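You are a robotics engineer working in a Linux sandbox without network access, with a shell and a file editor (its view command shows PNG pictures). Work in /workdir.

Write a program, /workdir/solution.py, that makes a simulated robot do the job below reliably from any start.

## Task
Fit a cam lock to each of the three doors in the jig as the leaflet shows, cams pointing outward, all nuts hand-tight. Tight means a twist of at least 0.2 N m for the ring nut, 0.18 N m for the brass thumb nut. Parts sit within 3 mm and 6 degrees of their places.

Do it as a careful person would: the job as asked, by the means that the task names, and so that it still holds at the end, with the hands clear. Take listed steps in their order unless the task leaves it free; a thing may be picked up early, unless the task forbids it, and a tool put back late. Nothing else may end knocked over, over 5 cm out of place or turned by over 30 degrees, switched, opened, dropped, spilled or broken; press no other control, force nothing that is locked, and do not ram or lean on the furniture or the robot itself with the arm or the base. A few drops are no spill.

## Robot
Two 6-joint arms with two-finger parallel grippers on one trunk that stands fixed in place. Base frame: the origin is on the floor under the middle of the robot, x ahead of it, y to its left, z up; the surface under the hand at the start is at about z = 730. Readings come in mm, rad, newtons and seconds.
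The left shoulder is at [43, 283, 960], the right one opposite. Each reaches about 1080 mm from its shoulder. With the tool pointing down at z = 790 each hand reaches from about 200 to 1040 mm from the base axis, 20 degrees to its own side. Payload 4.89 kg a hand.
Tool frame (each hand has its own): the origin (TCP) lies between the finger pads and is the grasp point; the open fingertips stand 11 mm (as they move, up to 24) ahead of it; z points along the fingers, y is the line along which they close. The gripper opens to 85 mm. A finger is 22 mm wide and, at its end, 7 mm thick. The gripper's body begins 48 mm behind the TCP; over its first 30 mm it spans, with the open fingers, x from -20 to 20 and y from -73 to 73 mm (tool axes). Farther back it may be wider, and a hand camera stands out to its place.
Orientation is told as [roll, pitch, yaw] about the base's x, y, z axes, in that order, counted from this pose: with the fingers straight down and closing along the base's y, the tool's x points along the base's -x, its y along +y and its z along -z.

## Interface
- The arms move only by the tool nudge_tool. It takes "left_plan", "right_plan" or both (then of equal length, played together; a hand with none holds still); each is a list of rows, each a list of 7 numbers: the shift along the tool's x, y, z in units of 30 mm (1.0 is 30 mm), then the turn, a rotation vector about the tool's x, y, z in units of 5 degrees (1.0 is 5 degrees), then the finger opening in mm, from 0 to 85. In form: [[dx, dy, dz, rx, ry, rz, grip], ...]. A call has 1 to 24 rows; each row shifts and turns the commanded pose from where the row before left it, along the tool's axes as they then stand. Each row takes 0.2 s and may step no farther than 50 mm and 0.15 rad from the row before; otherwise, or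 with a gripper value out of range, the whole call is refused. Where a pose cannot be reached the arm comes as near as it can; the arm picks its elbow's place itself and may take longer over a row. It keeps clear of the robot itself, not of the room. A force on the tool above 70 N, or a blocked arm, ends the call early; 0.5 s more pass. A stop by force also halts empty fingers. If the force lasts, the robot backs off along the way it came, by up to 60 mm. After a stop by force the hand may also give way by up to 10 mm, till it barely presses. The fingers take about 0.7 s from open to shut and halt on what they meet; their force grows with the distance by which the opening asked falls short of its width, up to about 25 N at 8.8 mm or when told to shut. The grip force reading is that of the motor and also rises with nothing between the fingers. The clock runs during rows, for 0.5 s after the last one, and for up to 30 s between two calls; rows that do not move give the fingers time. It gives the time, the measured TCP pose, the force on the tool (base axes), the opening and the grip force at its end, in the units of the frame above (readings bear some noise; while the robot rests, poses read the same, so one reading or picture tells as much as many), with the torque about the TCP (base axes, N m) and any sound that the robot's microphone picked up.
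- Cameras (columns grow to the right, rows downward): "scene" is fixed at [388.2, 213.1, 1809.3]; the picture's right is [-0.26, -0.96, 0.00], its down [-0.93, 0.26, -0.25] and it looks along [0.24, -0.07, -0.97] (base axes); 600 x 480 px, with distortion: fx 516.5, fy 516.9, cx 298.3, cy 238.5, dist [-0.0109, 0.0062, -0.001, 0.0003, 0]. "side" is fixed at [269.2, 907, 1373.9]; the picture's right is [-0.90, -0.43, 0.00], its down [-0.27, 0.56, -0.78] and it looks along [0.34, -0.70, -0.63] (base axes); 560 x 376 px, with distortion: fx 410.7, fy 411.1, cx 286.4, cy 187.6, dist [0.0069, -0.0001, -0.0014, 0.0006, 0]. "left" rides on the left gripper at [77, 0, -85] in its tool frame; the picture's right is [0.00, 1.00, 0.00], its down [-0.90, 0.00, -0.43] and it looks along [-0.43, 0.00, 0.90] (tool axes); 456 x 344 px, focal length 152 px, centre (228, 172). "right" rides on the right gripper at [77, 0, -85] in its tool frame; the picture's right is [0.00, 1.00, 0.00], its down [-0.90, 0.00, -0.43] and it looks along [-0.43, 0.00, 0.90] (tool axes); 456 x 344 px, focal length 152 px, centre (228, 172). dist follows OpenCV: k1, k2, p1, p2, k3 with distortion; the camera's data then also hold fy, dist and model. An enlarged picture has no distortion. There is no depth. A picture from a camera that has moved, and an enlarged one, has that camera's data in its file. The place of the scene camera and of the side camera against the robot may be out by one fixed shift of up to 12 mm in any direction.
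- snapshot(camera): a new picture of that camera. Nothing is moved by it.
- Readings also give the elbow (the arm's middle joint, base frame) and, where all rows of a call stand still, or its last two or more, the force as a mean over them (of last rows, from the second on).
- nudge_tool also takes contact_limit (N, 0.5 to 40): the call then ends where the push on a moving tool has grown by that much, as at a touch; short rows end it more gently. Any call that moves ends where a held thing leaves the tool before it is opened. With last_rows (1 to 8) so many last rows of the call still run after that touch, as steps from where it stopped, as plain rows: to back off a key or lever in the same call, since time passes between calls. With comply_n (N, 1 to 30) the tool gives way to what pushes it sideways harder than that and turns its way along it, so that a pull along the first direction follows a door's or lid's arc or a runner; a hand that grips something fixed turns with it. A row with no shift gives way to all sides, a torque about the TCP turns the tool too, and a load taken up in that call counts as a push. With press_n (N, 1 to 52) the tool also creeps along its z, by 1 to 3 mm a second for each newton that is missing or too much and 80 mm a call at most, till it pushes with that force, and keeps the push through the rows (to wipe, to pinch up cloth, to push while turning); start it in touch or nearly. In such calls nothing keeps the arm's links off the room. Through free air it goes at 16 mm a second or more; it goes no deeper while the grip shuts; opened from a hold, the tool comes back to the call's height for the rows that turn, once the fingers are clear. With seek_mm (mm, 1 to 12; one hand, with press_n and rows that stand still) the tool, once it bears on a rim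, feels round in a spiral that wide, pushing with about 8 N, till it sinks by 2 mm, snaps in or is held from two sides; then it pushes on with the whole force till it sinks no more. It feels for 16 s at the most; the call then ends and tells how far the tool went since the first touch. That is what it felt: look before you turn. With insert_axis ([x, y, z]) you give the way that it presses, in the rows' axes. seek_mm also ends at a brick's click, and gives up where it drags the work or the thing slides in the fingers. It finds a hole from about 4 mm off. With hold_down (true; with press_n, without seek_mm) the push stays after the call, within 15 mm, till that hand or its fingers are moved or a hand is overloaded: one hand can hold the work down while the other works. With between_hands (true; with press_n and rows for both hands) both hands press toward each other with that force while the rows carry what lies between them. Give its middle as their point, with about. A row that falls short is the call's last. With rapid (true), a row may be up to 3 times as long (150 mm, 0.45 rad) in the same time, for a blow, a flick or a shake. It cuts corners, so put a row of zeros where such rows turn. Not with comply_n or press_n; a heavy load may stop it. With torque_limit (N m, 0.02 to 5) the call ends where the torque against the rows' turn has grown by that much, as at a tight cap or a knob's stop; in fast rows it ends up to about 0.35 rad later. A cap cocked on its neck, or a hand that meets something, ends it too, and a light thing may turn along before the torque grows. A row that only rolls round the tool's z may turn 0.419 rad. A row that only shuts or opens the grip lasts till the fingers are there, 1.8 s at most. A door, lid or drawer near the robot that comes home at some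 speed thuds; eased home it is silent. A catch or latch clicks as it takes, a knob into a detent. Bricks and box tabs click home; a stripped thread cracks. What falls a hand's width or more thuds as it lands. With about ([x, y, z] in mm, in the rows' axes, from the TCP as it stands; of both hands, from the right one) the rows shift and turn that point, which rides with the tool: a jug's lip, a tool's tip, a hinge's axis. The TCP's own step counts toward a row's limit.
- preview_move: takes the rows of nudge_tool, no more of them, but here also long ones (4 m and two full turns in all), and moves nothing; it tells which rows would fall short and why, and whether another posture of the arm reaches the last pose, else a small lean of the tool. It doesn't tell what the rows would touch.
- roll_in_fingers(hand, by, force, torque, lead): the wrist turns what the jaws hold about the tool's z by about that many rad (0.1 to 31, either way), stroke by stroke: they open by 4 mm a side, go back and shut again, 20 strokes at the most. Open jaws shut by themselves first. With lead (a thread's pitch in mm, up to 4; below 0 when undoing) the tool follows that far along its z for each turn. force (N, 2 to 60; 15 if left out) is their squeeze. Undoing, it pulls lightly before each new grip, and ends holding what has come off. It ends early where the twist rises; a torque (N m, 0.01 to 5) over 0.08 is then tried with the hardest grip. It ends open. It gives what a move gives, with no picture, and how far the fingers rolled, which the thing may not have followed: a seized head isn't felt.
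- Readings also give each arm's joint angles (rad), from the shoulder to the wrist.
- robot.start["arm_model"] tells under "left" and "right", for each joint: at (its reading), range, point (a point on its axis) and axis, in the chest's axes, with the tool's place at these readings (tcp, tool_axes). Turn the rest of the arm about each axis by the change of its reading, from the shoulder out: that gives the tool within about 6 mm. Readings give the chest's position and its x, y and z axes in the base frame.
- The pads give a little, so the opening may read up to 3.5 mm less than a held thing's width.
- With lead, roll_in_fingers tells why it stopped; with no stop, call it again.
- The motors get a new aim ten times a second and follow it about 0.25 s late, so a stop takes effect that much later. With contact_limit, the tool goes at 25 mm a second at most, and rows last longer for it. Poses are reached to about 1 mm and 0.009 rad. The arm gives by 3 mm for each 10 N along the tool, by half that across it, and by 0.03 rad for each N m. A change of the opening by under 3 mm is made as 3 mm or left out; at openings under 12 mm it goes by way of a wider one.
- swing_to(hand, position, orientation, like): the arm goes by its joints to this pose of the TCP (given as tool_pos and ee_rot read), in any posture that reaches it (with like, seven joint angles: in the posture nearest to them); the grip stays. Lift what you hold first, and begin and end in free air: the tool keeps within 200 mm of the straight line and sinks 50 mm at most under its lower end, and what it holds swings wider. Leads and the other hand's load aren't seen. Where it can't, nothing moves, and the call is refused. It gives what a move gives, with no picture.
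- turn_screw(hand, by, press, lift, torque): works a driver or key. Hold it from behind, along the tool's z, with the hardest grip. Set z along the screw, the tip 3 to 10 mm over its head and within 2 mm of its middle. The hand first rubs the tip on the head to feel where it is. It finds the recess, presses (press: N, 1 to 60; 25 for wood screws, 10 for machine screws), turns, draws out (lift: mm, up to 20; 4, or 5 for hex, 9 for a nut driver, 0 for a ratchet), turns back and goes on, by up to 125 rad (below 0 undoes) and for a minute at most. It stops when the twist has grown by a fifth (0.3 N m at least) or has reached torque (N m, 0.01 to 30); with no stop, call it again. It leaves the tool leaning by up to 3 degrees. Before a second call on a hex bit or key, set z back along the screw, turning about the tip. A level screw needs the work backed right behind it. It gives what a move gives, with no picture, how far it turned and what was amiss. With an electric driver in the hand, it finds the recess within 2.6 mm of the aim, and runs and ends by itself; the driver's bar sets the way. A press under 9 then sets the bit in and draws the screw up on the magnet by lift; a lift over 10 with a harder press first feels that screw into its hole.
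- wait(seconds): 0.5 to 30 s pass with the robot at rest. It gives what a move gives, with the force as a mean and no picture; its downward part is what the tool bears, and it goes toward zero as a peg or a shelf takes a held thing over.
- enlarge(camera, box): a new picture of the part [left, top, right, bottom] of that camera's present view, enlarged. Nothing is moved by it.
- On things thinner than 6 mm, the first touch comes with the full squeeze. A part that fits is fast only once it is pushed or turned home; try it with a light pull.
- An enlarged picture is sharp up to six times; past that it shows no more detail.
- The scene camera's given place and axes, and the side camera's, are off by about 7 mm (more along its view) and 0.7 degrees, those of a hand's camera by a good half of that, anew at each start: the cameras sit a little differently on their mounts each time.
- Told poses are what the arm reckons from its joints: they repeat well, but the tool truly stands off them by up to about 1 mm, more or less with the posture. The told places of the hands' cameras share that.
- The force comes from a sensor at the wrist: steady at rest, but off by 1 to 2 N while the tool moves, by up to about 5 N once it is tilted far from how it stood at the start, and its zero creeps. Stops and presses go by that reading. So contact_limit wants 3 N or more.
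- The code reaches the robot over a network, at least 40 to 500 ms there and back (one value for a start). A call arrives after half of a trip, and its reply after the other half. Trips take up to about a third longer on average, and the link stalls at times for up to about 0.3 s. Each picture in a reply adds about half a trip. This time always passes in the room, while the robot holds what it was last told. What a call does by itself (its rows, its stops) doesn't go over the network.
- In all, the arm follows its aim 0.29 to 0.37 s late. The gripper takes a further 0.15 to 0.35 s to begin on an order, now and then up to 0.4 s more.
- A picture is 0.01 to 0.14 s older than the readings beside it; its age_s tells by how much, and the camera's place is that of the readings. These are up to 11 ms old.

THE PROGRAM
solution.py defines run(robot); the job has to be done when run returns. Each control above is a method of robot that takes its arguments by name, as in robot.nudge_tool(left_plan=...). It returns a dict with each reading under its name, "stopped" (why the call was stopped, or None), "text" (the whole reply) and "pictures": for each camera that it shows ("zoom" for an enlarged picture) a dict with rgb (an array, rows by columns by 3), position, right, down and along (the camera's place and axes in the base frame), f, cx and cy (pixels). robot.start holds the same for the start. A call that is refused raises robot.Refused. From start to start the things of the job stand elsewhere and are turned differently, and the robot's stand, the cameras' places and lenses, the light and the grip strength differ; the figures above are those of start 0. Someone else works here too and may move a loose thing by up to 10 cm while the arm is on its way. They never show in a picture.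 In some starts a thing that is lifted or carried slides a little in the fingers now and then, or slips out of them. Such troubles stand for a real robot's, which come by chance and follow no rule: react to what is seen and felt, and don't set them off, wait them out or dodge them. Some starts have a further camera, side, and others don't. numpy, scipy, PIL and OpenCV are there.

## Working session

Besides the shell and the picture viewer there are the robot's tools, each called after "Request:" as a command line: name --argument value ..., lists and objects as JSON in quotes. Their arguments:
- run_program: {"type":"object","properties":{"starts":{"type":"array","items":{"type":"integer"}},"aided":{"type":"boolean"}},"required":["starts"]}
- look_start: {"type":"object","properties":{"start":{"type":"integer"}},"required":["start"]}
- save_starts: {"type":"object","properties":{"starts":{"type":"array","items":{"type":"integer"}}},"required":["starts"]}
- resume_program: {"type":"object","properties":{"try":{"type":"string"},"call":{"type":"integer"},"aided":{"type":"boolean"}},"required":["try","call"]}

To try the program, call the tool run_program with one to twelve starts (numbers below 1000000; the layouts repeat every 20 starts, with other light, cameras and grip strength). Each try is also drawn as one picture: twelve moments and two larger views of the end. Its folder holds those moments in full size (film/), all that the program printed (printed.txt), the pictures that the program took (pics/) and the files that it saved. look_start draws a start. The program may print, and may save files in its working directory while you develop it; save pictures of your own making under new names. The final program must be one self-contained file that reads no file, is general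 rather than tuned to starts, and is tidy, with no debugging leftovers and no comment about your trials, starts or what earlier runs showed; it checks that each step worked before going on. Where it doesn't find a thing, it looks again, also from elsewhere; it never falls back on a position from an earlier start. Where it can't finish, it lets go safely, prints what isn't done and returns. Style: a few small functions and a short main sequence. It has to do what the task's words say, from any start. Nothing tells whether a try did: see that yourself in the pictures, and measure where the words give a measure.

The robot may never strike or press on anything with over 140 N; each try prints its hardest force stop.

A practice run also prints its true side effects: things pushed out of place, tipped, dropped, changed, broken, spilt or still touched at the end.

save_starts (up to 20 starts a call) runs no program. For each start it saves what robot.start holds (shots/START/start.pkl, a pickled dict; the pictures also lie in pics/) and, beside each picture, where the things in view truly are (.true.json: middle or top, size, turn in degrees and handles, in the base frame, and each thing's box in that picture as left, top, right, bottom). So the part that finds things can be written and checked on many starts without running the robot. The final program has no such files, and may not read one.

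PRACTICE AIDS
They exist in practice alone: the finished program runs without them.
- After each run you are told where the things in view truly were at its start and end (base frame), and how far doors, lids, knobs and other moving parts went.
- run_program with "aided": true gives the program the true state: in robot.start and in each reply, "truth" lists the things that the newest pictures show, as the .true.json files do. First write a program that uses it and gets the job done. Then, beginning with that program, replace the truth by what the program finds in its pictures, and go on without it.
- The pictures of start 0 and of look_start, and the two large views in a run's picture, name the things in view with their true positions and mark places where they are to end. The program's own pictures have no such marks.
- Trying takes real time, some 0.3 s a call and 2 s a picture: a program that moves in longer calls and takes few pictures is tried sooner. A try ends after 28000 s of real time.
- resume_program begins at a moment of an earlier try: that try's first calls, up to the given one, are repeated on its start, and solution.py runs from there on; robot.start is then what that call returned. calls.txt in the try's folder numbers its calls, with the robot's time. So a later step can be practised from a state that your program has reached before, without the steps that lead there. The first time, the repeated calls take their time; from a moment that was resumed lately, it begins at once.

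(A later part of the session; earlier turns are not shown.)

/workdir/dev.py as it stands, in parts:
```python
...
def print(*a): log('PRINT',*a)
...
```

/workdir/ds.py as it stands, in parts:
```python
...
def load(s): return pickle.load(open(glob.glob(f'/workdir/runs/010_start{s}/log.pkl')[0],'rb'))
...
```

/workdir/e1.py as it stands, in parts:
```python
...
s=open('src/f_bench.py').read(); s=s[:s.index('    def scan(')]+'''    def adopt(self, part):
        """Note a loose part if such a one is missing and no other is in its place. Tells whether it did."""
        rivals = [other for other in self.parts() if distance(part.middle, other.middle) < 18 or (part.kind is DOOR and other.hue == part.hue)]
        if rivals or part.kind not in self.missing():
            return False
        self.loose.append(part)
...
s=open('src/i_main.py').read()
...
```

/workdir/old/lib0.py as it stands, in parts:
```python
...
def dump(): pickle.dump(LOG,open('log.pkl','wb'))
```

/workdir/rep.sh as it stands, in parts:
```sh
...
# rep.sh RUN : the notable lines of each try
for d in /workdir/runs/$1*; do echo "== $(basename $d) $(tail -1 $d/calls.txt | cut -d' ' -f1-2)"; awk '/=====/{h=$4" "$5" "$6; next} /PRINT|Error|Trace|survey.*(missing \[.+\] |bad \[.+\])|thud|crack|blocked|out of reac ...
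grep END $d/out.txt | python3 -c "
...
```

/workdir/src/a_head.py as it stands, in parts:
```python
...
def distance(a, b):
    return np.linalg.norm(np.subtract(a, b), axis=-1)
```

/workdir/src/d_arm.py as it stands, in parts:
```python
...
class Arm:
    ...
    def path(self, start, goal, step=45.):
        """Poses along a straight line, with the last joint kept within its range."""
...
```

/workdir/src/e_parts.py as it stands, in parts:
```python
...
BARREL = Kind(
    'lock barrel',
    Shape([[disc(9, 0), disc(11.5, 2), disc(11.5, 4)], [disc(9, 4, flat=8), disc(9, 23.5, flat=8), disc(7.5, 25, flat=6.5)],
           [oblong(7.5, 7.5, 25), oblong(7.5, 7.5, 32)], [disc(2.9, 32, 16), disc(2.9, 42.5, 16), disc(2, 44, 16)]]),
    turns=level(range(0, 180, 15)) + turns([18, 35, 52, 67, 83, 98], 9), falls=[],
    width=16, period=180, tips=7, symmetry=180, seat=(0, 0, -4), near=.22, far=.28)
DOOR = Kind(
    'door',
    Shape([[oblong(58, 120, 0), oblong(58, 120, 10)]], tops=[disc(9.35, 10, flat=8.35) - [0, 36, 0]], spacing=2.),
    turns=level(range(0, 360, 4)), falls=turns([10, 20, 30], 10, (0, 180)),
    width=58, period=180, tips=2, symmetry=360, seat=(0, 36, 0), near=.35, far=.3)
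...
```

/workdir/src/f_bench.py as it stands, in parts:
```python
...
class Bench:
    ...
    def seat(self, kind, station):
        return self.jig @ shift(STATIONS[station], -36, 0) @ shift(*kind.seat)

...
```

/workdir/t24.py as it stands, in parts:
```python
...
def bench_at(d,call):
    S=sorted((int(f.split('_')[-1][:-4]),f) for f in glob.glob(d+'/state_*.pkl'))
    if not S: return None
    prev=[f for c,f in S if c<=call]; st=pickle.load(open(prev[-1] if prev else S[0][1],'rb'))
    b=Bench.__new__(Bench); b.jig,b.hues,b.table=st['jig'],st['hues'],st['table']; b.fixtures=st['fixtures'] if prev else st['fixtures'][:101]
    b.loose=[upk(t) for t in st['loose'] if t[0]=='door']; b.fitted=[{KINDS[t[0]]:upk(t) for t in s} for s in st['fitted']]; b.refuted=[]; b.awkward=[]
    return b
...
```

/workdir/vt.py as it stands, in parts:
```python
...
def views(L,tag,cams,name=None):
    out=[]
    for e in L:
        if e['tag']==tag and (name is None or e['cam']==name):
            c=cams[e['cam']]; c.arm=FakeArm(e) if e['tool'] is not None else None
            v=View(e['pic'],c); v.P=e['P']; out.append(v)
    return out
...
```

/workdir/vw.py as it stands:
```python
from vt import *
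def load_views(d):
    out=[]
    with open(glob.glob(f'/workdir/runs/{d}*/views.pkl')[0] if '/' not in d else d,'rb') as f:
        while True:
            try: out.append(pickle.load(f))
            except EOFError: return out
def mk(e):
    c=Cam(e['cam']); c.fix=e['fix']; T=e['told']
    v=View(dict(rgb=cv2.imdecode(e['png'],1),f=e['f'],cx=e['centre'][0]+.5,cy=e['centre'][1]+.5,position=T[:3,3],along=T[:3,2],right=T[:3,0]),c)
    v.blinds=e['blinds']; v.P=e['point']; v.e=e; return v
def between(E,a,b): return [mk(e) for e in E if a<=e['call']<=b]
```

View /workdir/tmp/a.png

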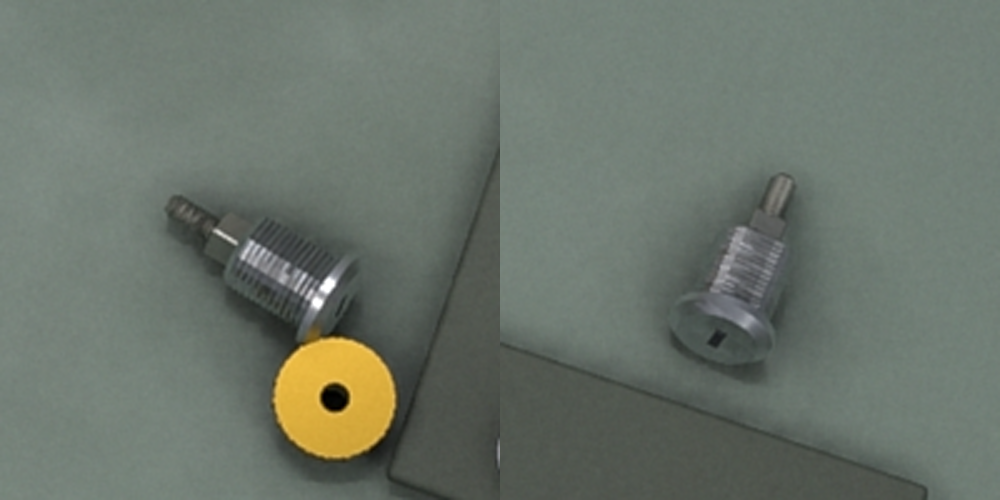

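```bash
cd /workdir && awk '$1>=795 && $1<=1045' runs/029_start125/out.txt | cut -c1-190 | head -150
```

```text
795 1524 spin 7 z805.2 F [-1.8 -0.2 -1.9] T0.19 w24.4
796 1525 spin 7 z805.2 F [-1.  -0.5 -1.1] T0.30 w24.4
796 1525 TIGHT thumb nut 0.27 24.4 26.9
805 1535 locate thumb nut [632.  133.9 785.3] t0.2 y0.8 | true d[-1.   0.1 -0.3] y-1.0 t0 [0.65]
806 1535 DONE thumb nut 1 barrel z768 y-1 door z756 y-1 cam z775 y-1 ring z765 y-3 brass z785 y-2
806 1535 STATE done
806 1535 ===== thumb nut 0 None
812 1542 locate thumb nut [ 630.4 -111.2  744.1] t0.1 y0.7 | true d[-0.4  0.2 -0.1] y-103.0 t0 [0.68]
812 1542 plan left open 38 lean 0 slant 0 roll 11 tip [0.  0.  3.5]
816 1550 picked [ 630.3 -111.4  765.7] F[-1.2 -0.6 -1.5] T[ 0.09 -0.21  0.03] w25.6/27
817 1552   > nudge_tool {} ['stopped in row 4 (left hand): the held thing left the tool; the commanded pose is now the measured one']
817 1552 PRINT Trying again: the left arm was stopped in row 4 (left hand): the held thing left the tool.
825 1561 locate thumb nut NONE [0.2]
829 1566 survey 1 missing [] bad []
829 1566 ===== thumb nut 0 None
835 1575 locate thumb nut [654.6 -98.  747.3] t162.1 y-152.2 | true d[ 0.4  0.  -0.3] y-21.0 t163 [0.57]
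835 1575 plan right None
835 1575 plan right None
835 1575 plan left None
835 1575 plan right None
835 1575 plan left None
835 1575 plan right open 38 lean 138 slant 24 roll -165 tip [4.6 2.7 2.1]
840 1588 picked [658.8 -98.4 770.9] F[ 1.3  0.8 -0.4] T[-0.07  0.22  0.06] w24.8/27
845 1603 put down thumb nut [ 574.8 -239.8  735.6] t60.2 y121.0 | true d[ 3.2 -0.2  6.4] y79.0 t90
851 1611 locate thumb nut [ 578.2 -240.1  742.4] t90.8 y79.6 | true d[-0.2  0.1 -0.4] y79.0 t90 [0.55]
851 1611 plan right None
851 1611 plan right open 38 lean 66 slant 25 roll 19 tip [-0.7  2.6 12.5]
859 1626 picked [ 561.7 -236.1  761.1] F[-0.2  0.1  0.4] T[-0.08 -0.02  0.04] w24.8/27
861 1634   > nudge_tool {'contact_limit': 4} ['stopped in row 11 (right hand): CONTACT']
863 1637 put down thumb nut [ 557.6 -240.5  735.6] t29.8 y81.9 | true d[3.4 0.5 0.4] y26.0 t0
869 1644 locate thumb nut [ 560.5 -239.9  735.8] t0.1 y0.5 | true d[ 0.5 -0.1  0.2] y26.0 t0 [0.58]
869 1644 plan right open 38 lean 0 slant 0 roll 5 tip [0.  0.  2.5]
877 1658 picked [ 560.7 -240.1  757.2] F[0.7 0.  0. ] T[-0.05  0.09  0.03] w24.4/26
881 1664 seat [ 0.43 -0.24  0.  ] y0.0 [ 0.43 -0.24  0.  ] y0.0 [0.46]
883 1666 hold [-0.48  0.24 -0.26] [0.   0.29 0.  ] [0.53, 0.55] w 24.4
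888 1675   > nudge_tool {'contact_limit': 4} ['stopped in row 9 (right hand): CONTACT']
889 1682   > nudge_tool {'press_n': 8, 'seek_mm': 3} ['the right tool went since the first touch: [-2.9, -6.8, 2.0]']
889 1682 mounted, gap 7.88 [529.7 124.3 813.9] F[11.4  2.1  7.9] T[-0.06 -0.2   0.01] w24.4/27
890 1686   > nudge_tool {'press_n': 4, 'torque_limit': 0.08} ['stopped in row 11 (right hand): the torque grew by the amount asked; the commanded pose is now the measured one']
890 1686 spin 212 z814.1 F [ 1.5 -0.1  0. ] T0.01 w24.4
895 1700   > nudge_tool {'press_n': 4, 'torque_limit': 0.08} ['stopped in row 19 (right hand): the torque grew by the amount asked; the commanded pose is now the measured one']
895 1700 spin 318 z812.4 F [ 0.5  0.6 -1.3] T0.01 w24.4
900 1716 spin 285 z808.3 F [ 4.8 -0.2  4.2] T0.05 w24.8
905 1730   > nudge_tool {'press_n': 4, 'torque_limit': 0.08} ['stopped in row 11 (right hand): the torque grew by the amount asked; the commanded pose is now the measured one']
905 1730 spin 315 z809.4 F [ 0.9 -1.  -0.2] T0.00 w24.4
910 1744 spin 287 z807.0 F [-0.1  1.4  0. ] T0.06 w24.4
915 1759   > nudge_tool {'press_n': 4, 'torque_limit': 0.08} ['stopped in row 18 (right hand): the torque grew by the amount asked; the commanded pose is now the measured one']
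915 1759 spin 315 z809.5 F [-0.2  0.9 -0.3] T0.00 w24.4
920 1772 spin 290 z807.7 F [-0.5 -0.2  3.7] T0.04 w24.4
925 1788   > nudge_tool {'press_n': 4, 'torque_limit': 0.08} ['stopped in row 19 (right hand): the torque grew by the amount asked; the commanded pose is now the measured one']
925 1788 spin 315 z806.8 F [ 1.9  1.  -0.3] T-0.02 w24.4
931 1798 spin 7 z806.1 F [3.5 0.3 2. ] T0.05 w24.4
932 1799 spin 7 z806.0 F [ 2.1 -0.3  1.8] T0.04 w24.4
933 1800 spin 7 z806.0 F [ 1.6 -0.5  2. ] T0.05 w24.4
934 1801 spin 7 z806.0 F [ 2.  -0.3  2.4] T0.05 w24.4
935 1802 spin 7 z806.0 F [ 1.8 -1.   1.6] T0.09 w24.4
936 1803 spin 7 z806.1 F [ 3.7 -1.5  2.2] T0.09 w24.4
937 1804 spin 7 z806.3 F [ 5.3 -2.7  2.4] T0.17 w24.4
938 1805 spin 7 z806.6 F [ 4.6 -2.7  2.7] T0.18 w24.4
939 1806 spin 7 z806.9 F [ 4.6 -2.6  1.7] T0.14 w24.4
940 1807 spin 7 z807.1 F [ 3.9 -3.7  4.2] T0.14 w24.4
941 1808 spin 7 z807.1 F [ 6.1 -2.3  3.6] T0.14 w24.4
942 1809 spin 7 z807.2 F [ 6.1 -1.4  4. ] T0.12 w24.4
943 1810 spin 7 z807.3 F [ 6.1 -1.6  3.4] T0.12 w24.4
944 1811 spin 7 z807.4 F [ 5.5 -1.9  3.7] T0.09 w24.4
945 1812 spin 7 z807.5 F [6.  0.6 3.1] T0.03 w24.4
946 1813 spin 7 z807.4 F [ 4.1 -0.3  3.8] T0.04 w24.4
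947 1814 spin 7 z807.4 F [ 4.2 -0.1  4. ] T0.03 w24.4
948 1814 spin 7 z807.3 F [ 4.2 -1.   3.5] T0.05 w24.4
949 1816 spin 7 z807.3 F [4.1 0.1 3.6] T0.04 w24.4
950 1817 spin 7 z807.3 F [ 4.2 -0.7  4.1] T0.07 w24.4
951 1818 spin 7 z807.4 F [ 5.4 -1.4  4. ] T0.13 w24.4
952 1819 spin 7 z807.2 F [0.6 0.2 4.1] T0.07 w24.4
952 1819 PRINT Trying again: the thumb nut does not get tight.
960 1828 locate thumb nut [530.  123.3 789.9] t2.5 y0.3 | true d[ 0.  -0.3  0.1] y15.0 t2 [0.64]
963 1833 survey 1 missing [] bad []
963 1833 ===== thumb nut 0 None
969 1842 locate thumb nut [530.3 123.2 790.2] t2.5 y-2.3 | true d[-0.3 -0.2 -0.2] y15.0 t2 [0.64]
969 1842 plan left open 38 lean 0 slant 3 roll -16 tip [0.  0.  2.5]
977 1855 picked [531.  122.2 810.8] F[-0.1 -0.8 -0.1] T[ 0.12 -0.05  0.02] w24.4/27
981 1860 seat [ 0.56 -0.27  0.  ] y0.0 [ 0.56 -0.27  0.  ] y0.0 [0.03]
983 1862 hold [-0.34  0.22 -0.18] [ 0.01 -0.03 -0.  ] [0.58, 0.59] w 24.4
988 1871   > nudge_tool {'contact_limit': 4} ['stopped in row 13 (left hand): CONTACT']
988 1871 mounted, gap 6.34 [532.6 130.7 811.5] F[-0.4 -1.1 -2.4] T[ 0.13 -0.04  0.03] w24.4/27
989 1877 spin 209 z810.5 F [ 0.  -0.7  1.3] T0.06 w24.4
994 1890   > nudge_tool {'press_n': 4, 'torque_limit': 0.08} ['stopped in row 10 (left hand): the torque grew by the amount asked; the commanded pose is now the measured one']
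994 1890 spin 315 z810.2 F [-0.2 -0.4 -0.3] T-0.03 w24.4
999 1898   > nudge_tool {'press_n': 4, 'torque_limit': 0.08} ['stopped in row 2 (left hand): the torque grew by the amount asked; the commanded pose is now the measured one']
999 1898 spin 290 z810.6 F [-0.3 -0.8 -1. ] T0.00 w24.8
1004 1905   > nudge_tool {'press_n': 4, 'torque_limit': 0.08} ['stopped in row 3 (left hand): the torque grew by the amount asked; the commanded pose is now the measured one']
1004 1905 spin 287 z810.7 F [-0.4 -1.6  0. ] T0.01 w24.8
1009 1912   > nudge_tool {'press_n': 4, 'torque_limit': 0.08} ['stopped in row 3 (left hand): the torque grew by the amount asked; the commanded pose is now the measured one']
1009 1912 spin 324 z810.2 F [ 0.2 -1.5 -0.7] T0.04 w26.0
1014 1920   > nudge_tool {'press_n': 4, 'torque_limit': 0.08} ['stopped in row 3 (left hand): the torque grew by the amount asked; the commanded pose is now the measured one']
1014 1920 spin 315 z809.5 F [-0.9 -1.1 -1.1] T0.02 w26.7
1019 1927   > nudge_tool {'press_n': 4, 'torque_limit': 0.08} ['stopped in row 3 (left hand): the torque grew by the amount asked; the commanded pose is now the measured one']
1019 1927 spin 304 z810.3 F [-0.2 -1.2 -0.8] T0.01 w26.5
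1024 1934   > nudge_tool {'press_n': 4, 'torque_limit': 0.08} ['stopped in row 4 (left hand): the torque grew by the amount asked; the commanded pose is now the measured one']
1024 1934 spin 296 z809.9 F [ 0.4 -0.6 -0.2] T0.03 w24.8
1029 1942   > nudge_tool {'press_n': 4, 'torque_limit': 0.08} ['stopped in row 2 (left hand): the torque grew by the amount asked; the commanded pose is now the measured one']
1029 1942 spin 316 z810.6 F [-0.2 -1.8 -0.5] T-0.01 w26.5
1034 1948   > nudge_tool {'press_n': 4, 'torque_limit': 0.08} ['stopped in row 3 (left hand): the torque grew by the amount asked; the commanded pose is now the measured one']
1034 1948 spin 313 z810.3 F [ 0.4 -1.5 -0.9] T0.02 w26.7
1039 1956   > nudge_tool {'press_n': 4, 'torque_limit': 0.08} ['stopped in row 3 (left hand): the torque grew by the amount asked; the commanded pose is now the measured one']
1039 1956 spin 304 z810.2 F [-0.5 -1.7 -0.3] T0.03 w26.0
1043 1962 PRINT Trying again: the thumb nut does not take.
```

```bash
cd /workdir && for f in runs/02[2-9]*/out.txt; do awk -v f=$(echo $f|cut -c6-17) '/=====/{h=$4" "$5" "$6} /seek_mm/{print f,h,prev; print "   ",$0; getline; print "   ",$0} {prev=$0}' $f; done | cut -c1-170; echo; for k in "lock barrel" door "ring nut" cam "thumb nut"; do echo $k; cat runs/02[239]*/out.txt | awk -v k="$k" '/=====/{on=index($0,"===== "k)} on&&/mounted, gap/{print $5}' | sort -n | awk '{a[NR]=$1} END{print NR, a[1],a[2],a[3],a[int(NR/10)],a[int(NR/2)],a[int(NR*.9)],a[NR-2],a[NR-1],a[NR]}'; done
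```

```text
022_start100 cam 0  741 1334   > nudge_tool {'contact_limit': 4} ['stopped in row 20 (right hand): CONTACT']
    742 1343   > nudge_tool {'press_n': 8, 'seek_mm': 3} ['the right tool went since the first touch: [-1.2, 1.8, -0.2]', 'stopped in row 3 (right hand): it sank and bear
    742 1343 mounted, gap -0.48 [518.9 112.9 797.8] F[ 0.6 -0.8  2. ] T[ 0.05 -0.04 -0.01] w20.0/21
022_start100 thumb nut 2 775 1400   > nudge_tool {'contact_limit': 4} ['stopped in row 9 (left hand): CONTACT']
    776 1406   > nudge_tool {'press_n': 8, 'seek_mm': 3} ['the left tool went since the first touch: [-2.0, 2.2, -5.1]', 'stopped in row 3 (left hand): it sank and bears 
    776 1406 mounted, gap 6.6 [717.8 143.  815. ] F[0.9 0.3 2.4] T[-0.07 -0.02 -0.02] w24.3/21
022_start100 thumb nut 1 856 1589   > nudge_tool {'contact_limit': 4} ['stopped in row 9 (left hand): CONTACT']
    857 1598   > nudge_tool {'press_n': 8, 'seek_mm': 3} ['the left tool went since the first touch: [-4.4, 0.8, 0.5]', 'stopped in row 3 (left hand): it sank and bears a
    857 1598 mounted, gap 7.08 [615.  126.6 813.1] F[1.  1.7 2.2] T[ 0.02  0.08 -0.07] w26.4/21
022_start106 cam 1  755 1450   > nudge_tool {'contact_limit': 4} ['stopped in row 20 (left hand): CONTACT']
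    756 1457   > nudge_tool {'press_n': 8, 'seek_mm': 3} ['the left tool went since the first touch: [-2.5, 1.5, 0.4]', 'stopped in row 3 (left hand): it sank and bears a
    756 1457 mounted, gap 0.62 [572.1 235.7 795.6] F[ 2.3 -0.4  0.2] T[-0.09  0.08  0.03] w20.0/25
022_start106 cam 2  790 1514   > nudge_tool {'contact_limit': 4} ['stopped in row 19 (left hand): CONTACT']
    791 1521   > nudge_tool {'press_n': 8, 'seek_mm': 3} ['the left tool went since the first touch: [-1.7, -1.2, 0.0]', 'stopped in row 3 (left hand): it sank and bears 
    791 1521 mounted, gap 0.6 [476.2 260.5 796.2] F[1.  2.3 0.3] T[-0.11  0.05  0.03] w20.0/25
022_start107 cam 2  777 1258   > nudge_tool {'contact_limit': 4} ['stopped in row 19 (right hand): CONTACT']
    778 1265   > nudge_tool {'press_n': 8, 'seek_mm': 3} ['the right tool went since the first touch: [-1.8, -1.6, -4.5]', 'stopped in row 3 (right hand): it sank and bea
    778 1265 mounted, gap 0.29 [680.  108.8 795.3] F[ 0.3  1.7 -0.2] T[-0.1  -0.07 -0.01] w19.9/36
022_start107 thumb nut 0 810 1312   > nudge_tool {'contact_limit': 4} ['stopped in row 8 (left hand): CONTACT']
    811 1316   > nudge_tool {'press_n': 8, 'seek_mm': 3} ['the left tool went since the first touch: [0.6, -0.6, -5.1]', 'stopped in row 3 (left hand): it sank and bears 
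    811 1316 mounted, gap 6.61 [680.3 309.3 811.4] F[ 0.2 -0.1  0.9] T[-0.01  0.01 -0.02] w26.5/37
022_start108 door 0  210 382   > nudge_tool {'contact_limit': 4} ['stopped in row 21 (left hand): CONTACT']
    211 387   > nudge_tool {'press_n': 8, 'seek_mm': 3} ['the left tool went since the first touch: [-0.6, -1.6, -19.7]', 'stopped in row 3 (left hand): it sank and bears
    211 387 mounted, gap -0.45 [644.8 237.9 772.9] F[-0.5  0.9  2.1] T[-0.15 -0.05  0.01] w58.0/23
022_start108 door 2  280 491   > nudge_tool {'contact_limit': 4} ['stopped in row 21 (left hand): CONTACT']
    281 499   > nudge_tool {'press_n': 8, 'seek_mm': 3} ['the left tool went since the first touch: [1.0, -2.0, -0.3]', 'stopped in row 3 (left hand): it sank and bears a
    281 499 mounted, gap -0.44 [465.9 149.7 773. ] F[0.5 0.3 3.5] T[0.05 0.21 0.01] w58.0/24
023_start111 cam 0 None 1572 2319   > nudge_tool {'contact_limit': 4} ['stopped in row 19 (right hand): CONTACT']
    1573 2325   > nudge_tool {'press_n': 8, 'seek_mm': 3} ['the right tool went since the first touch: [-1.8, -2.6, 0.6]', 'stopped in row 3 (right hand): it sank and bea
    1573 2325 mounted, gap 1.34 [599.3 249.3 797. ] F[1.1 1.8 0.7] T[-0.08  0.08  0.01] w20.0/31
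023_start113 thumb nut 2 1162 1979   > nudge_tool {'contact_limit': 4} ['stopped in row 9 (left hand): CONTACT']
    1163 1986   > nudge_tool {'press_n': 8, 'seek_mm': 3} ['the left tool went since the first touch: [-2.2, -2.2, -0.2]', 'stopped in row 3 (left hand): it sank and bear
    1163 1986 mounted, gap 5.89 [613.1 110.4 811.3] F[-0.5  0.3  0. ] T[-0.04 -0.05  0.01] w24.4/29
023_start123 door 2 None 1813 2608   > nudge_tool {'contact_limit': 4} ['stopped in row 22 (left hand): CONTACT']
    1814 2626   > nudge_tool {'press_n': 8, 'seek_mm': 3} ['the left tool went since the first touch: [-0.7, 0.9, -1.5]', 'stopped in row 3 (left hand): it sank and bears
    1814 2626 mounted, gap -2.07 [666.7  59.9 769.5] F[-0.4 -0.8  0.2] T[ 0.09 -0.06 -0.02] w58.4/40
029_start125 thumb nut 0 888 1675   > nudge_tool {'contact_limit': 4} ['stopped in row 9 (right hand): CONTACT']
    889 1682   > nudge_tool {'press_n': 8, 'seek_mm': 3} ['the right tool went since the first touch: [-2.9, -6.8, 2.0]']
    889 1682 mounted, gap 7.88 [529.7 124.3 813.9] F[11.4  2.1  7.9] T[-0.06 -0.2   0.01] w24.4/27
029_start126 door 0 None 1091 2206   > nudge_tool {'contact_limit': 4} ['stopped in row 23 (left hand): CONTACT']
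    1092 2224   > nudge_tool {'press_n': 8, 'seek_mm': 3} ['the left tool went since the first touch: [-0.3, 1.3, -1.4]']
    1092 2224 mounted, gap -1.68 [662.6 178.3 769.7] F[ 1.4 -2.1  6.5] T[0.04 0.21 0.83] w58.1/29
029_start128 thumb nut 0 696 1205   > nudge_tool {'contact_limit': 4} ['stopped in row 9 (left hand): CONTACT']
    697 1212   > nudge_tool {'press_n': 8, 'seek_mm': 3} ['the left tool went since the first touch: [-4.0, -0.7, 1.1]', 'stopped in row 3 (left hand): it sank and bears 
    697 1212 mounted, gap 7.41 [626.1 268.8 812.7] F[0.3 0.1 0.5] T[-0.04  0.11  0.  ] w25.9/43
029_start130 cam 1 None 673 1251   > nudge_tool {'contact_limit': 4} ['stopped in row 20 (right hand): CONTACT']
    674 1258   > nudge_tool {'press_n': 8, 'seek_mm': 3} ['the right tool went since the first touch: [-2.1, -1.8, 0.3]', 'stopped in row 3 (right hand): it sank and bear
    674 1258 mounted, gap -0.05 [678.5  58.9 795. ] F[1.3 1.6 0.1] T[-0.07  0.    0.01] w19.9/38
029_start132 cam 0 None 692 1200   > nudge_tool {'contact_limit': 4} ['stopped in row 19 (right hand): CONTACT']
    693 1207   > nudge_tool {'press_n': 8, 'seek_mm': 3} ['the right tool went since the first touch: [-1.5, -3.0, -4.8]', 'stopped in row 3 (right hand): it sank and bea
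    693 1207 mounted, gap 0.12 [580.7 158.9 795.6] F[0.5 1.1 0.1] T[ 0.03 -0.05  0.  ] w20.1/29
029_start135 door 2 None 302 490   > nudge_tool {'contact_limit': 4} ['stopped in row 24 (left hand): CONTACT']
    303 496   > nudge_tool {'press_n': 8, 'seek_mm': 3} ['the left tool went since the first touch: [2.1, -1.3, 0.0]', 'stopped in row 3 (left hand): it sank and bears ag
    303 496 mounted, gap -0.81 [616.7  58.9 772.5] F[0.4 1.3 0.9] T[-0.06 -0.02 -0.02] w58.1/34

lock barrel
90 -0.83 -0.34 -0.29 -0.02 0.64 1.26 1.61 1.91 1.94
door
71 -2.07 -1.68 -0.88 -0.72 -0.27 0.26 1.47 1.6 2.37
ring nut
66 8.36 8.52 8.88 9.0 9.59 10.09 10.36 10.41 11.02
cam
57 -0.48 -0.35 -0.33 -0.26 0.42 1.07 1.34 1.38 1.7
thumb nut
63 -2.58 -2.41 -2.4 3.93 6.34 6.94 7.52 7.88 8.27
```

```bash
cd /workdir && awk '$1>=725 && $1<=870' runs/029_start128/out.txt | cut -c1-150 | sed 's/; the commanded.*//' | head -90
```

```text
728 1302 spin 315 z805.2 F [2.8 2.1 4.7] T0.03 w24.3
733 1319   > nudge_tool {'press_n': 4, 'torque_limit': 0.08} ['stopped in row 22 (left hand): the torque grew by the amount asked
733 1319 spin 315 z805.1 F [0.3 1.6 0. ] T-0.03 w24.3
739 1328 spin 7 z805.3 F [0.6 0.6 0.4] T0.04 w25.0
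740 1329 spin 7 z805.4 F [0.6 0.8 0.5] T0.01 w25.0
741 1330 spin 7 z805.6 F [0.3 0.5 0.2] T0.02 w25.0
742 1330 spin 7 z805.5 F [-0.3  1.1  0.1] T0.02 w25.0
743 1331 spin 7 z805.5 F [2.1 1.6 2.1] T0.05 w25.0
744 1332 spin 7 z805.6 F [0.6 3.7 2.8] T0.04 w25.0
745 1334 spin 7 z805.6 F [1.  3.2 2.2] T0.02 w24.3
746 1334 spin 7 z805.7 F [1.3 3.4 2.9] T0.04 w24.3
747 1335 spin 7 z805.6 F [1.6 3.8 2.3] T0.04 w24.3
748 1336 spin 7 z805.5 F [1.8 3.6 2.5] T0.06 w24.3
749 1337 spin 7 z805.8 F [2.  5.4 2.6] T0.05 w24.3
750 1338 spin 7 z805.7 F [4.6 3.3 1.6] T0.04 w24.3
751 1339 spin 7 z805.7 F [5.2 5.3 2.3] T0.06 w24.3
752 1340 spin 7 z805.8 F [4.6 5.  1.1] T0.05 w24.3
753 1341 spin 7 z805.9 F [4.3 4.4 1.8] T0.08 w24.3
754 1342 spin 7 z805.9 F [4.7 4.6 1.3] T0.10 w24.3
755 1343 spin 7 z806.1 F [7.  4.1 1.5] T0.16 w24.3
756 1344 spin 7 z806.0 F [8.1 3.8 1. ] T0.25 w24.3
757 1345 spin 2 z805.9 F [7.5 3.8 0.7] T0.26 w24.3
758 1346 spin 2 z806.0 F [7.3 3.7 0.6] T0.30 w24.3
758 1346 TIGHT thumb nut 0.3 24.3 43.5
767 1356 locate thumb nut [628.  266.9 788. ] t2.1 y-0.7 | true d[-0.   0.1 -0. ] y-30.0 t2 [0.67]
767 1356 PRINT Trying again: the thumb nut is not on its seat.
775 1365 locate thumb nut [628.1 267.  788.3] t2.2 y-1.5 | true d[-0.1  0.  -0.3] y-30.0 t2 [0.65]
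775 1365 ===== thumb nut 0 begun
775 1365 plan left open 38 lean 0 slant 2 roll 0 tip [0.  0.  3.5]
783 1380 picked [627.7 268.  810.6] F[ 0.3 -0.5  0.3] T[ 0.05  0.02 -0.02] w25.3/43
784 1380   > nudge_tool {'press_n': 4, 'torque_limit': 0.08} ['stopped in row 3 (left hand): the torque grew by the amount asked
784 1380 spin 160 z810.2 F [ 3.5  2.7 -0.4] T-0.14 w24.3
789 1389   > nudge_tool {'press_n': 4, 'torque_limit': 0.08} ['stopped in row 2 (left hand): the torque grew by the amount asked
789 1389 spin 290 z808.6 F [1.9 1.2 0.5] T-0.26 w24.3
794 1396   > nudge_tool {'press_n': 4, 'torque_limit': 0.08} ['stopped in row 2 (left hand): the torque grew by the amount asked
794 1396 spin 289 z809.0 F [ 2.3  1.1 -0.2] T-0.29 w24.3
799 1402   > nudge_tool {'press_n': 4, 'torque_limit': 0.08} ['stopped in row 2 (left hand): the torque grew by the amount asked
799 1402 spin 286 z809.4 F [1.3 1.1 0.3] T-0.29 w24.3
804 1409   > nudge_tool {'press_n': 4, 'torque_limit': 0.08} ['stopped in row 2 (left hand): the torque grew by the amount asked
804 1409 spin 285 z809.2 F [1.4 0.3 0.1] T-0.35 w24.3
809 1416   > nudge_tool {'press_n': 4, 'torque_limit': 0.08} ['stopped in row 2 (left hand): the torque grew by the amount asked
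809 1416 spin 283 z809.3 F [1.8 0.8 0. ] T-0.34 w24.3
814 1423   > nudge_tool {'press_n': 4, 'torque_limit': 0.08} ['stopped in row 2 (left hand): the torque grew by the amount asked
814 1423 spin 281 z809.1 F [1.2 0.2 0. ] T-0.40 w24.3
819 1430   > nudge_tool {'press_n': 4, 'torque_limit': 0.08} ['stopped in row 2 (left hand): the torque grew by the amount asked
819 1430 spin 324 z808.8 F [0.1 0.1 0. ] T-0.40 w24.3
824 1437   > nudge_tool {'press_n': 4, 'torque_limit': 0.08} ['stopped in row 2 (left hand): the torque grew by the amount asked
824 1437 spin 324 z808.9 F [ 0.  -0.2  0. ] T-0.39 w24.3
829 1444   > nudge_tool {'press_n': 4, 'torque_limit': 0.08} ['stopped in row 2 (left hand): the torque grew by the amount asked
829 1444 spin 322 z809.1 F [0.2 0.3 0.5] T-0.40 w24.3
834 1450   > nudge_tool {'press_n': 4, 'torque_limit': 0.08} ['stopped in row 2 (left hand): the torque grew by the amount asked
834 1450 spin 322 z809.2 F [0.5 0.2 0.2] T-0.42 w24.3
838 1456 PRINT Trying again: the thumb nut does not take.
846 1465 locate thumb nut [629.4 269.1 785.2] t0.3 y-2.8 | true d[ 0.6 -0.1 -0.2] y-44.0 t0 [0.65]
846 1465 ===== thumb nut 0 begun
846 1465 plan left open 38 lean 0 slant 0 roll -44 tip [0.  0.  2.5]
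854 1480 picked [629.8 269.1 806.6] F[-0.1  0.6  0.6] T[-0.05  0.03  0.02] w26.2/43
855 1481   > nudge_tool {'press_n': 4, 'torque_limit': 0.08} ['stopped in row 2 (left hand): the torque grew by the amount asked
855 1481 spin 204 z806.5 F [-1.1 -0.5 -0.1] T-0.31 w25.6
861 1490 spin 7 z805.6 F [ 0.1  0.7 -0.3] T-0.01 w25.0
862 1490 spin 7 z805.6 F [-0.5 -0.2  0.2] T0.43 w24.3
862 1490 TIGHT thumb nut 0.42 24.3 42.9
```

```bash
cd /workdir && awk '$1>=500 && $1<=990' runs/029_start135/out.txt | grep -E "barrel err|TIGHT|PRINT|=====|DONE|locate" | cut -c1-130 | head -130
```

```text
549 1003 barrel err -6.84 [0.6] true d[ 0.7  0.2 -0.5] y-87.0 t0 jig -89.9
551 1005 barrel err 3.86 [0.59] true d[ 0.8  0.4 -0.5] y-78.0 t0 jig -89.9
553 1007 barrel err 1.62 [0.59] true d[ 0.8  0.3 -0.5] y-80.0 t0 jig -89.9
559 1014 TIGHT ring nut 0.49 26.5 34.8
561 1016 barrel err 10.13 [0.62] true d[ 0.4 -0.5 -0.5] y-81.0 t0 jig -89.9
567 1024 barrel err 1.94 [0.59] true d[ 0.6  0.6 -0.5] y-79.0 t0 jig -89.9
572 1029 TIGHT ring nut 0.46 25.8 34.9
574 1032 barrel err 10.19 [0.62] true d[ 0.2  0.4 -0.5] y-79.0 t0 jig -89.9
580 1040 barrel err 4.57 [0.57] true d[ 0.3  0.1 -0.6] y-78.0 t0 jig -89.9
582 1041 barrel err 5.44 [0.59] true d[ 0.2  0.2 -0.6] y-78.0 t0 jig -89.9
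584 1043 barrel err 4.91 [0.6] true d[ 0.3  0.2 -0.6] y-79.0 t0 jig -89.9
586 1045 barrel err 7.11 [0.6] true d[ 0.2  0.2 -0.6] y-79.0 t0 jig -89.9
588 1047 barrel err 18.94 [0.59] true d[ 0.5  0.1 -0.6] y-79.0 t0 jig -89.9
590 1050 TIGHT ring nut 0.47 26.5 35.3
592 1052 barrel err 10.21 [0.61] true d[ 0.5 -0.3 -0.7] y-80.0 t0 jig -89.9
598 1060 barrel err 5.95 [0.6] true d[ 0.4  0.6 -0.7] y-78.0 t0 jig -89.9
600 1062 barrel err 20.34 [0.59] true d[ 0.5 -0.3 -0.7] y-79.0 t0 jig -89.9
602 1064 barrel err 10.65 [0.61] true d[ 0.5  0.4 -0.7] y-79.0 t0 jig -89.9
604 1066 barrel err 10.32 [0.58] true d[ 0.5  0.5 -0.7] y-80.0 t0 jig -89.9
606 1068 barrel err 9.39 [0.63] true d[ 0.4  0.4 -0.7] y-80.0 t0 jig -89.9
608 1071 TIGHT ring nut 0.44 29.2 35.0
610 1074 barrel err 9.48 [0.63] true d[ 0.5  0.2 -0.7] y-80.0 t0 jig -89.9
616 1082 barrel err 12.34 [0.61] true d[-0.1 -0.5 -0.7] y-78.0 t0 jig -89.9
618 1084 barrel err 10.21 [0.61] true d[ 0.7  0.1 -0.7] y-80.0 t0 jig -89.9
620 1086 barrel err 9.83 [0.62] true d[ 0.7 -0.4 -0.7] y-80.0 t0 jig -89.9
622 1088 barrel err 9.36 [0.61] true d[ 0.5 -0.3 -0.8] y-80.0 t0 jig -89.9
624 1090 barrel err 9.32 [0.6] true d[ 0.5 -0.3 -0.8] y-80.0 t0 jig -89.9
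631 1098 TIGHT ring nut 0.66 26.5 28.9
633 1100 barrel err 10.63 [0.59] true d[ 0.5  0.4 -0.8] y-79.0 t0 jig -89.9
633 1100 PRINT Trying again: the barrel does not stay straight.
641 1109 locate ring nut [581.7  59.5 764.9] t0.9 y42.9 | true d[0.3 0.5 0.1] y-77.0 t0 [0.75]
641 1109 ===== ring nut 2 begun
656 1132 barrel err 5.6 [0.59] true d[ 0.1  0.1 -0.8] y-78.0 t0 jig -89.9
658 1134 barrel err 19.17 [0.59] true d[ 0.1  0.2 -0.9] y-80.0 t0 jig -89.9
660 1136 barrel err 8.51 [0.58] true d[ 0.1  0.1 -0.9] y-82.0 t0 jig -89.9
662 1138 barrel err 7.75 [0.62] true d[ 0.1  0.1 -0.9] y-82.0 t0 jig -89.9
664 1140 barrel err 7.09 [0.59] true d[ 0.2  0.1 -0.9] y-82.0 t0 jig -89.9
666 1143 TIGHT ring nut 0.42 27.2 34.6
668 1145 barrel err 7.11 [0.61] true d[ 0.1  0.2 -0.9] y-83.0 t0 jig -89.9
674 1153 barrel err 16.69 [0.6] true d[ 0.9  0.4 -0.9] y-81.0 t0 jig -89.9
676 1156 barrel err 8.55 [0.6] true d[ 0.8  0.4 -0.9] y-82.0 t0 jig -89.9
678 1158 barrel err 7.17 [0.58] true d[ 0.8  0.2 -0.9] y-83.0 t0 jig -89.9
680 1159 barrel err 7.56 [0.6] true d[ 0.7  0.1 -0.9] y-83.0 t0 jig -89.9
682 1161 barrel err 7.12 [0.61] true d[ 0.7  0.  -0.9] y-83.0 t0 jig -89.9
684 1164 TIGHT ring nut 0.47 28.9 35.1
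686 1166 barrel err 7.16 [0.62] true d[ 0.7  0.1 -0.9] y-82.0 t0 jig -89.9
692 1175 barrel err 9.52 [0.6] true d[ 0.7  0.4 -0.9] y-81.0 t0 jig -89.9
694 1176 barrel err 7.61 [0.62] true d[ 0.8  0.2 -0.9] y-82.0 t0 jig -89.9
696 1178 barrel err 8.02 [0.61] true d[ 0.6  0.1 -0.9] y-83.0 t0 jig -89.9
698 1180 barrel err 7.59 [0.61] true d[ 0.7  0.1 -0.9] y-83.0 t0 jig -89.9
700 1182 barrel err 7.17 [0.63] true d[ 0.7  0.1 -0.9] y-83.0 t0 jig -89.9
702 1185 TIGHT ring nut 0.4 29.2 35.4
704 1187 barrel err 7.02 [0.62] true d[ 0.6  0.1 -1. ] y-82.0 t0 jig -89.9
710 1196 barrel err 10.32 [0.6] true d[ 0.9  0.4 -0.9] y-80.0 t0 jig -89.9
712 1198 barrel err 7.61 [0.61] true d[ 0.7  0.3 -0.9] y-82.0 t0 jig -89.9
714 1199 barrel err 7.77 [0.59] true d[ 0.7  0.1 -0.9] y-83.0 t0 jig -89.9
716 1201 barrel err 7.07 [0.63] true d[ 0.8  0.1 -0.9] y-83.0 t0 jig -89.9
718 1203 barrel err 7.07 [0.6] true d[ 0.7  0.  -0.9] y-83.0 t0 jig -89.9
720 1206 TIGHT ring nut 0.37 29.6 34.4
722 1208 barrel err 7.01 [0.61] true d[ 0.6  0.1 -0.9] y-82.0 t0 jig -89.9
728 1216 barrel err 9.96 [0.61] true d[ 1.   0.5 -0.9] y-81.0 t0 jig -89.9
730 1218 barrel err 7.63 [0.6] true d[ 0.7  0.3 -0.9] y-83.0 t0 jig -89.9
732 1220 barrel err 7.36 [0.61] true d[ 0.7  0.2 -0.9] y-83.0 t0 jig -89.9
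734 1222 barrel err 6.81 [0.63] true d[ 0.7  0.2 -1. ] y-83.0 t0 jig -89.9
736 1224 barrel err 6.75 [0.6] true d[ 0.6 -0.  -1. ] y-83.0 t0 jig -89.9
738 1227 TIGHT ring nut 0.35 29.6 34.7
740 1229 barrel err 6.91 [0.62] true d[ 0.7  0.  -0.9] y-83.0 t0 jig -89.9
740 1229 PRINT Trying again: the barrel does not stay straight.
748 1238 locate ring nut [581.8  60.7 765. ] t1.0 y38.8 | true d[0.2 0.3 0. ] y-81.0 t0 [0.73]
748 1238 ===== ring nut 2 begun
761 1258 barrel err 19.98 [0.56] true d[ 0.5 -0.2 -1. ] y-80.0 t1 jig -89.9
763 1261 barrel err 9.35 [0.57] true d[ 0.9  0.  -1. ] y-82.0 t0 jig -89.9
765 1263 barrel err 8.9 [0.61] true d[ 0.8 -0.  -1. ] y-82.0 t0 jig -89.9
767 1265 barrel err 8.29 [0.59] true d[ 0.8 -0.2 -1. ] y-82.0 t0 jig -89.9
769 1267 barrel err 8.02 [0.61] true d[ 0.9 -0.1 -1. ] y-82.0 t0 jig -89.9
772 1271 TIGHT ring nut 0.42 29.2 34.5
774 1273 barrel err 7.11 [0.61] true d[ 0.6  0.2 -1. ] y-82.0 t0 jig -89.9
780 1282 barrel err 9.42 [0.62] true d[ 0.7  0.2 -1. ] y-80.0 t0 jig -89.9
782 1284 barrel err 8.16 [0.59] true d[ 0.6  0.2 -1. ] y-82.0 t0 jig -89.9
784 1286 barrel err 7.46 [0.61] true d[ 0.7  0.2 -1. ] y-82.0 t0 jig -89.9
786 1288 barrel err 7.23 [0.63] true d[ 0.9  0.2 -1. ] y-82.0 t0 jig -89.9
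788 1289 barrel err 7.32 [0.61] true d[ 0.7 -0.  -1. ] y-82.0 t0 jig -89.9
798 1300 TIGHT ring nut 0.7 26.5 29.0
800 1302 barrel err 7.45 [0.59] true d[ 0.5 -0.1 -1. ] y-82.0 t0 jig -89.9
806 1311 barrel err 6.57 [0.59] true d[ 0.6  0.7 -1. ] y-80.0 t0 jig -89.9
808 1313 barrel err 16.6 [0.59] true d[ 0.7  0.3 -1. ] y-82.0 t0 jig -89.9
810 1315 barrel err 9.16 [0.61] true d[ 0.7  0.2 -1. ] y-82.0 t0 jig -89.9
812 1318 barrel err 8.76 [0.6] true d[ 0.7  0.  -1. ] y-82.0 t0 jig -89.9
814 1320 barrel err 8.34 [0.62] true d[ 0.8  0.  -1. ] y-82.0 t0 jig -89.9
816 1323 TIGHT ring nut 0.64 28.9 34.6
818 1325 barrel err 7.59 [0.62] true d[ 0.8 -0.1 -1. ] y-82.0 t0 jig -89.9
824 1334 barrel err 10.38 [0.59] true d[ 0.8  0.6 -1. ] y-80.0 t0 jig -89.9
826 1336 barrel err 7.99 [0.6] true d[ 1.   0.2 -1. ] y-82.0 t0 jig -89.9
828 1338 barrel err 7.26 [0.6] true d[ 1.  -0.1 -1. ] y-82.0 t0 jig -89.9
830 1339 barrel err 8.28 [0.62] true d[ 1.1 -0.  -1. ] y-82.0 t0 jig -89.9
832 1341 barrel err 8.08 [0.61] true d[ 1.1 -0.  -1. ] y-82.0 t0 jig -89.9
834 1344 TIGHT ring nut 0.39 29.2 34.7
836 1347 barrel err 7.75 [0.61] true d[ 0.9  0.  -1. ] y-82.0 t0 jig -89.9
842 1355 barrel err 10.04 [0.62] true d[ 0.8  0.4 -1. ] y-80.0 t0 jig -89.9
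844 1357 barrel err 8.52 [0.6] true d[ 0.7  0.3 -1. ] y-82.0 t0 jig -89.9
846 1359 barrel err 8.49 [0.61] true d[ 0.9  0.1 -1. ] y-82.0 t0 jig -89.9
848 1361 barrel err 8.01 [0.61] true d[ 0.9 -0.  -1. ] y-82.0 t0 jig -89.9
850 1363 barrel err 7.8 [0.61] true d[ 0.  -0.2 -1. ] y-82.0 t0 jig -89.9
858 1372 TIGHT ring nut 0.58 26.5 30.0
860 1374 barrel err 8.36 [0.58] true d[-0.3 -0.2 -1. ] y-82.0 t0 jig -89.9
860 1374 PRINT Trying again: the barrel does not stay straight.
868 1383 locate ring nut [581.4  60.7 765. ] t0.7 y41.6 | true d[-0.4  0.3 -0. ] y-78.0 t0 [0.72]
868 1383 ===== ring nut 2 begun
883 1406 barrel err 4.89 [0.61] true d[ 0.1 -0.1 -1. ] y-79.0 t0 jig -89.9
885 1407 barrel err 3.25 [0.6] true d[ 0.2  0.1 -1. ] y-81.0 t0 jig -89.9
887 1409 barrel err 2.21 [0.6] true d[ 0.3 -0.1 -1. ] y-82.0 t0 jig -89.9
892 1415 TIGHT ring nut 0.43 26.5 34.5
894 1417 barrel err 8.8 [0.62] true d[ 0.7  0.3 -1. ] y-83.0 t0 jig -89.9
900 1425 barrel err 1.29 [0.59] true d[ 0.9  0.1 -1. ] y-81.0 t0 jig -89.9
907 1433 TIGHT ring nut 0.44 26.5 35.0
909 1435 barrel err 8.49 [0.62] true d[ 0.8 -0.  -1. ] y-82.0 t0 jig -89.9
915 1444 barrel err 4.11 [0.58] true d[ 0.9 -0.  -1. ] y-81.0 t0 jig -89.9
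917 1445 barrel err 1.57 [0.59] true d[ 0.9 -0.  -1. ] y-81.0 t0 jig -89.9
922 1451 TIGHT ring nut 0.43 25.8 33.1
924 1453 barrel err 8.46 [0.62] true d[ 0.9  0.1 -1. ] y-82.0 t0 jig -89.9
930 1462 barrel err 4.88 [0.58] true d[ 1.  0. -1.] y-80.0 t0 jig -89.9
932 1463 barrel err 4.35 [0.6] true d[ 1.2  0.  -1. ] y-80.0 t0 jig -89.9
934 1465 barrel err 3.01 [0.59] true d[ 0.3  0.  -1. ] y-80.0 t0 jig -89.9
938 1470 TIGHT ring nut 0.43 25.8 35.2
940 1472 barrel err 9.54 [0.63] true d[ 0.2  0.1 -1. ] y-81.0 t0 jig -89.9
946 1480 barrel err 2.0 [0.58] true d[ 0.4 -0.1 -1. ] y-80.0 t0 jig -89.9
951 1486 TIGHT ring nut 0.45 25.8 34.5
953 1488 barrel err 9.71 [0.62] true d[ 0.7  0.1 -1. ] y-81.0 t0 jig -89.9
953 1488 PRINT Trying again: the barrel does not stay straight.
962 1498 locate ring nut [580.6  61.  764.9] t0.8 y49.7 | true d[0.4 0.  0.1] y-70.0 t0 [0.75]
```

```bash
cd /workdir && cat > t42.py <<'E'
# collect barrel_error views
from t24 import *
out=[]
for d in sorted(glob.glob('runs/02[239]_*')):
    if not os.path.exists(d+'/views.pkl'): continue
    n=0
    with open(d+'/views.pkl','rb') as f:
        while True:
            try: e=pickle.load(f)
            except EOFError: break
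            if e['by']!='barrel_error' or not e['truth']: continue
            b=bench_at(d,e['call'])
            st=min(range(3),key=lambda s:distance(b.seat(BARREL,s)[:2,3],e['point'][:2]))
            if BARREL not in b.fitted[st] or DOOR not in b.fitted[st]: continue
            T=[t for t in e['truth'] if 'barrel' in t['name'] and distance(t['centre'][:2],e['point'][:2])<10]
            if not T: continue
            out.append(dict(d=d[5:],e=e,jig=b.jig,st=st,fitted=[[(p.kind.name,p.pose,p.hue) for p in s.values()] for s in b.fitted],true=T[0]['yaw'])); n+=1
    print(d,n,end='; ',flush=True)
pickle.dump(out,open('tmp/berr.pkl','wb'))
E
OMP_NUM_THREADS=1 python3 t42.py; ls -la tmp/berr.pkl
```

```text
runs/022_start100 27; runs/022_start101 0; runs/022_start102 0; runs/022_start103 0; runs/022_start104 0; runs/022_start105 0; runs/022_start106 14; runs/022_start107 18; runs/022_start108 57; runs/022_start109 88; runs/023_start110 0; runs/023_start111 8; runs/023_start112 7; runs/023_start113 12; runs/023_start114 0; runs/023_start115 6; runs/023_start116 6; runs/023_start117 0; runs/023_start118 11; runs/023_start119 9; runs/023_start123 8; runs/023_start124 0; runs/029_start125 8; runs/029_start126 8; runs/029_start127 9; runs/029_start128 11; runs/029_start129 0; runs/029_start130 9; runs/029_start131 12; runs/029_start132 9; runs/029_start133 8; runs/029_start134 9; runs/029_start135 109; runs/029_start136 0; -rw-r--r-- 1 agent agent 95307141 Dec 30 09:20 tmp/berr.pkl
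```

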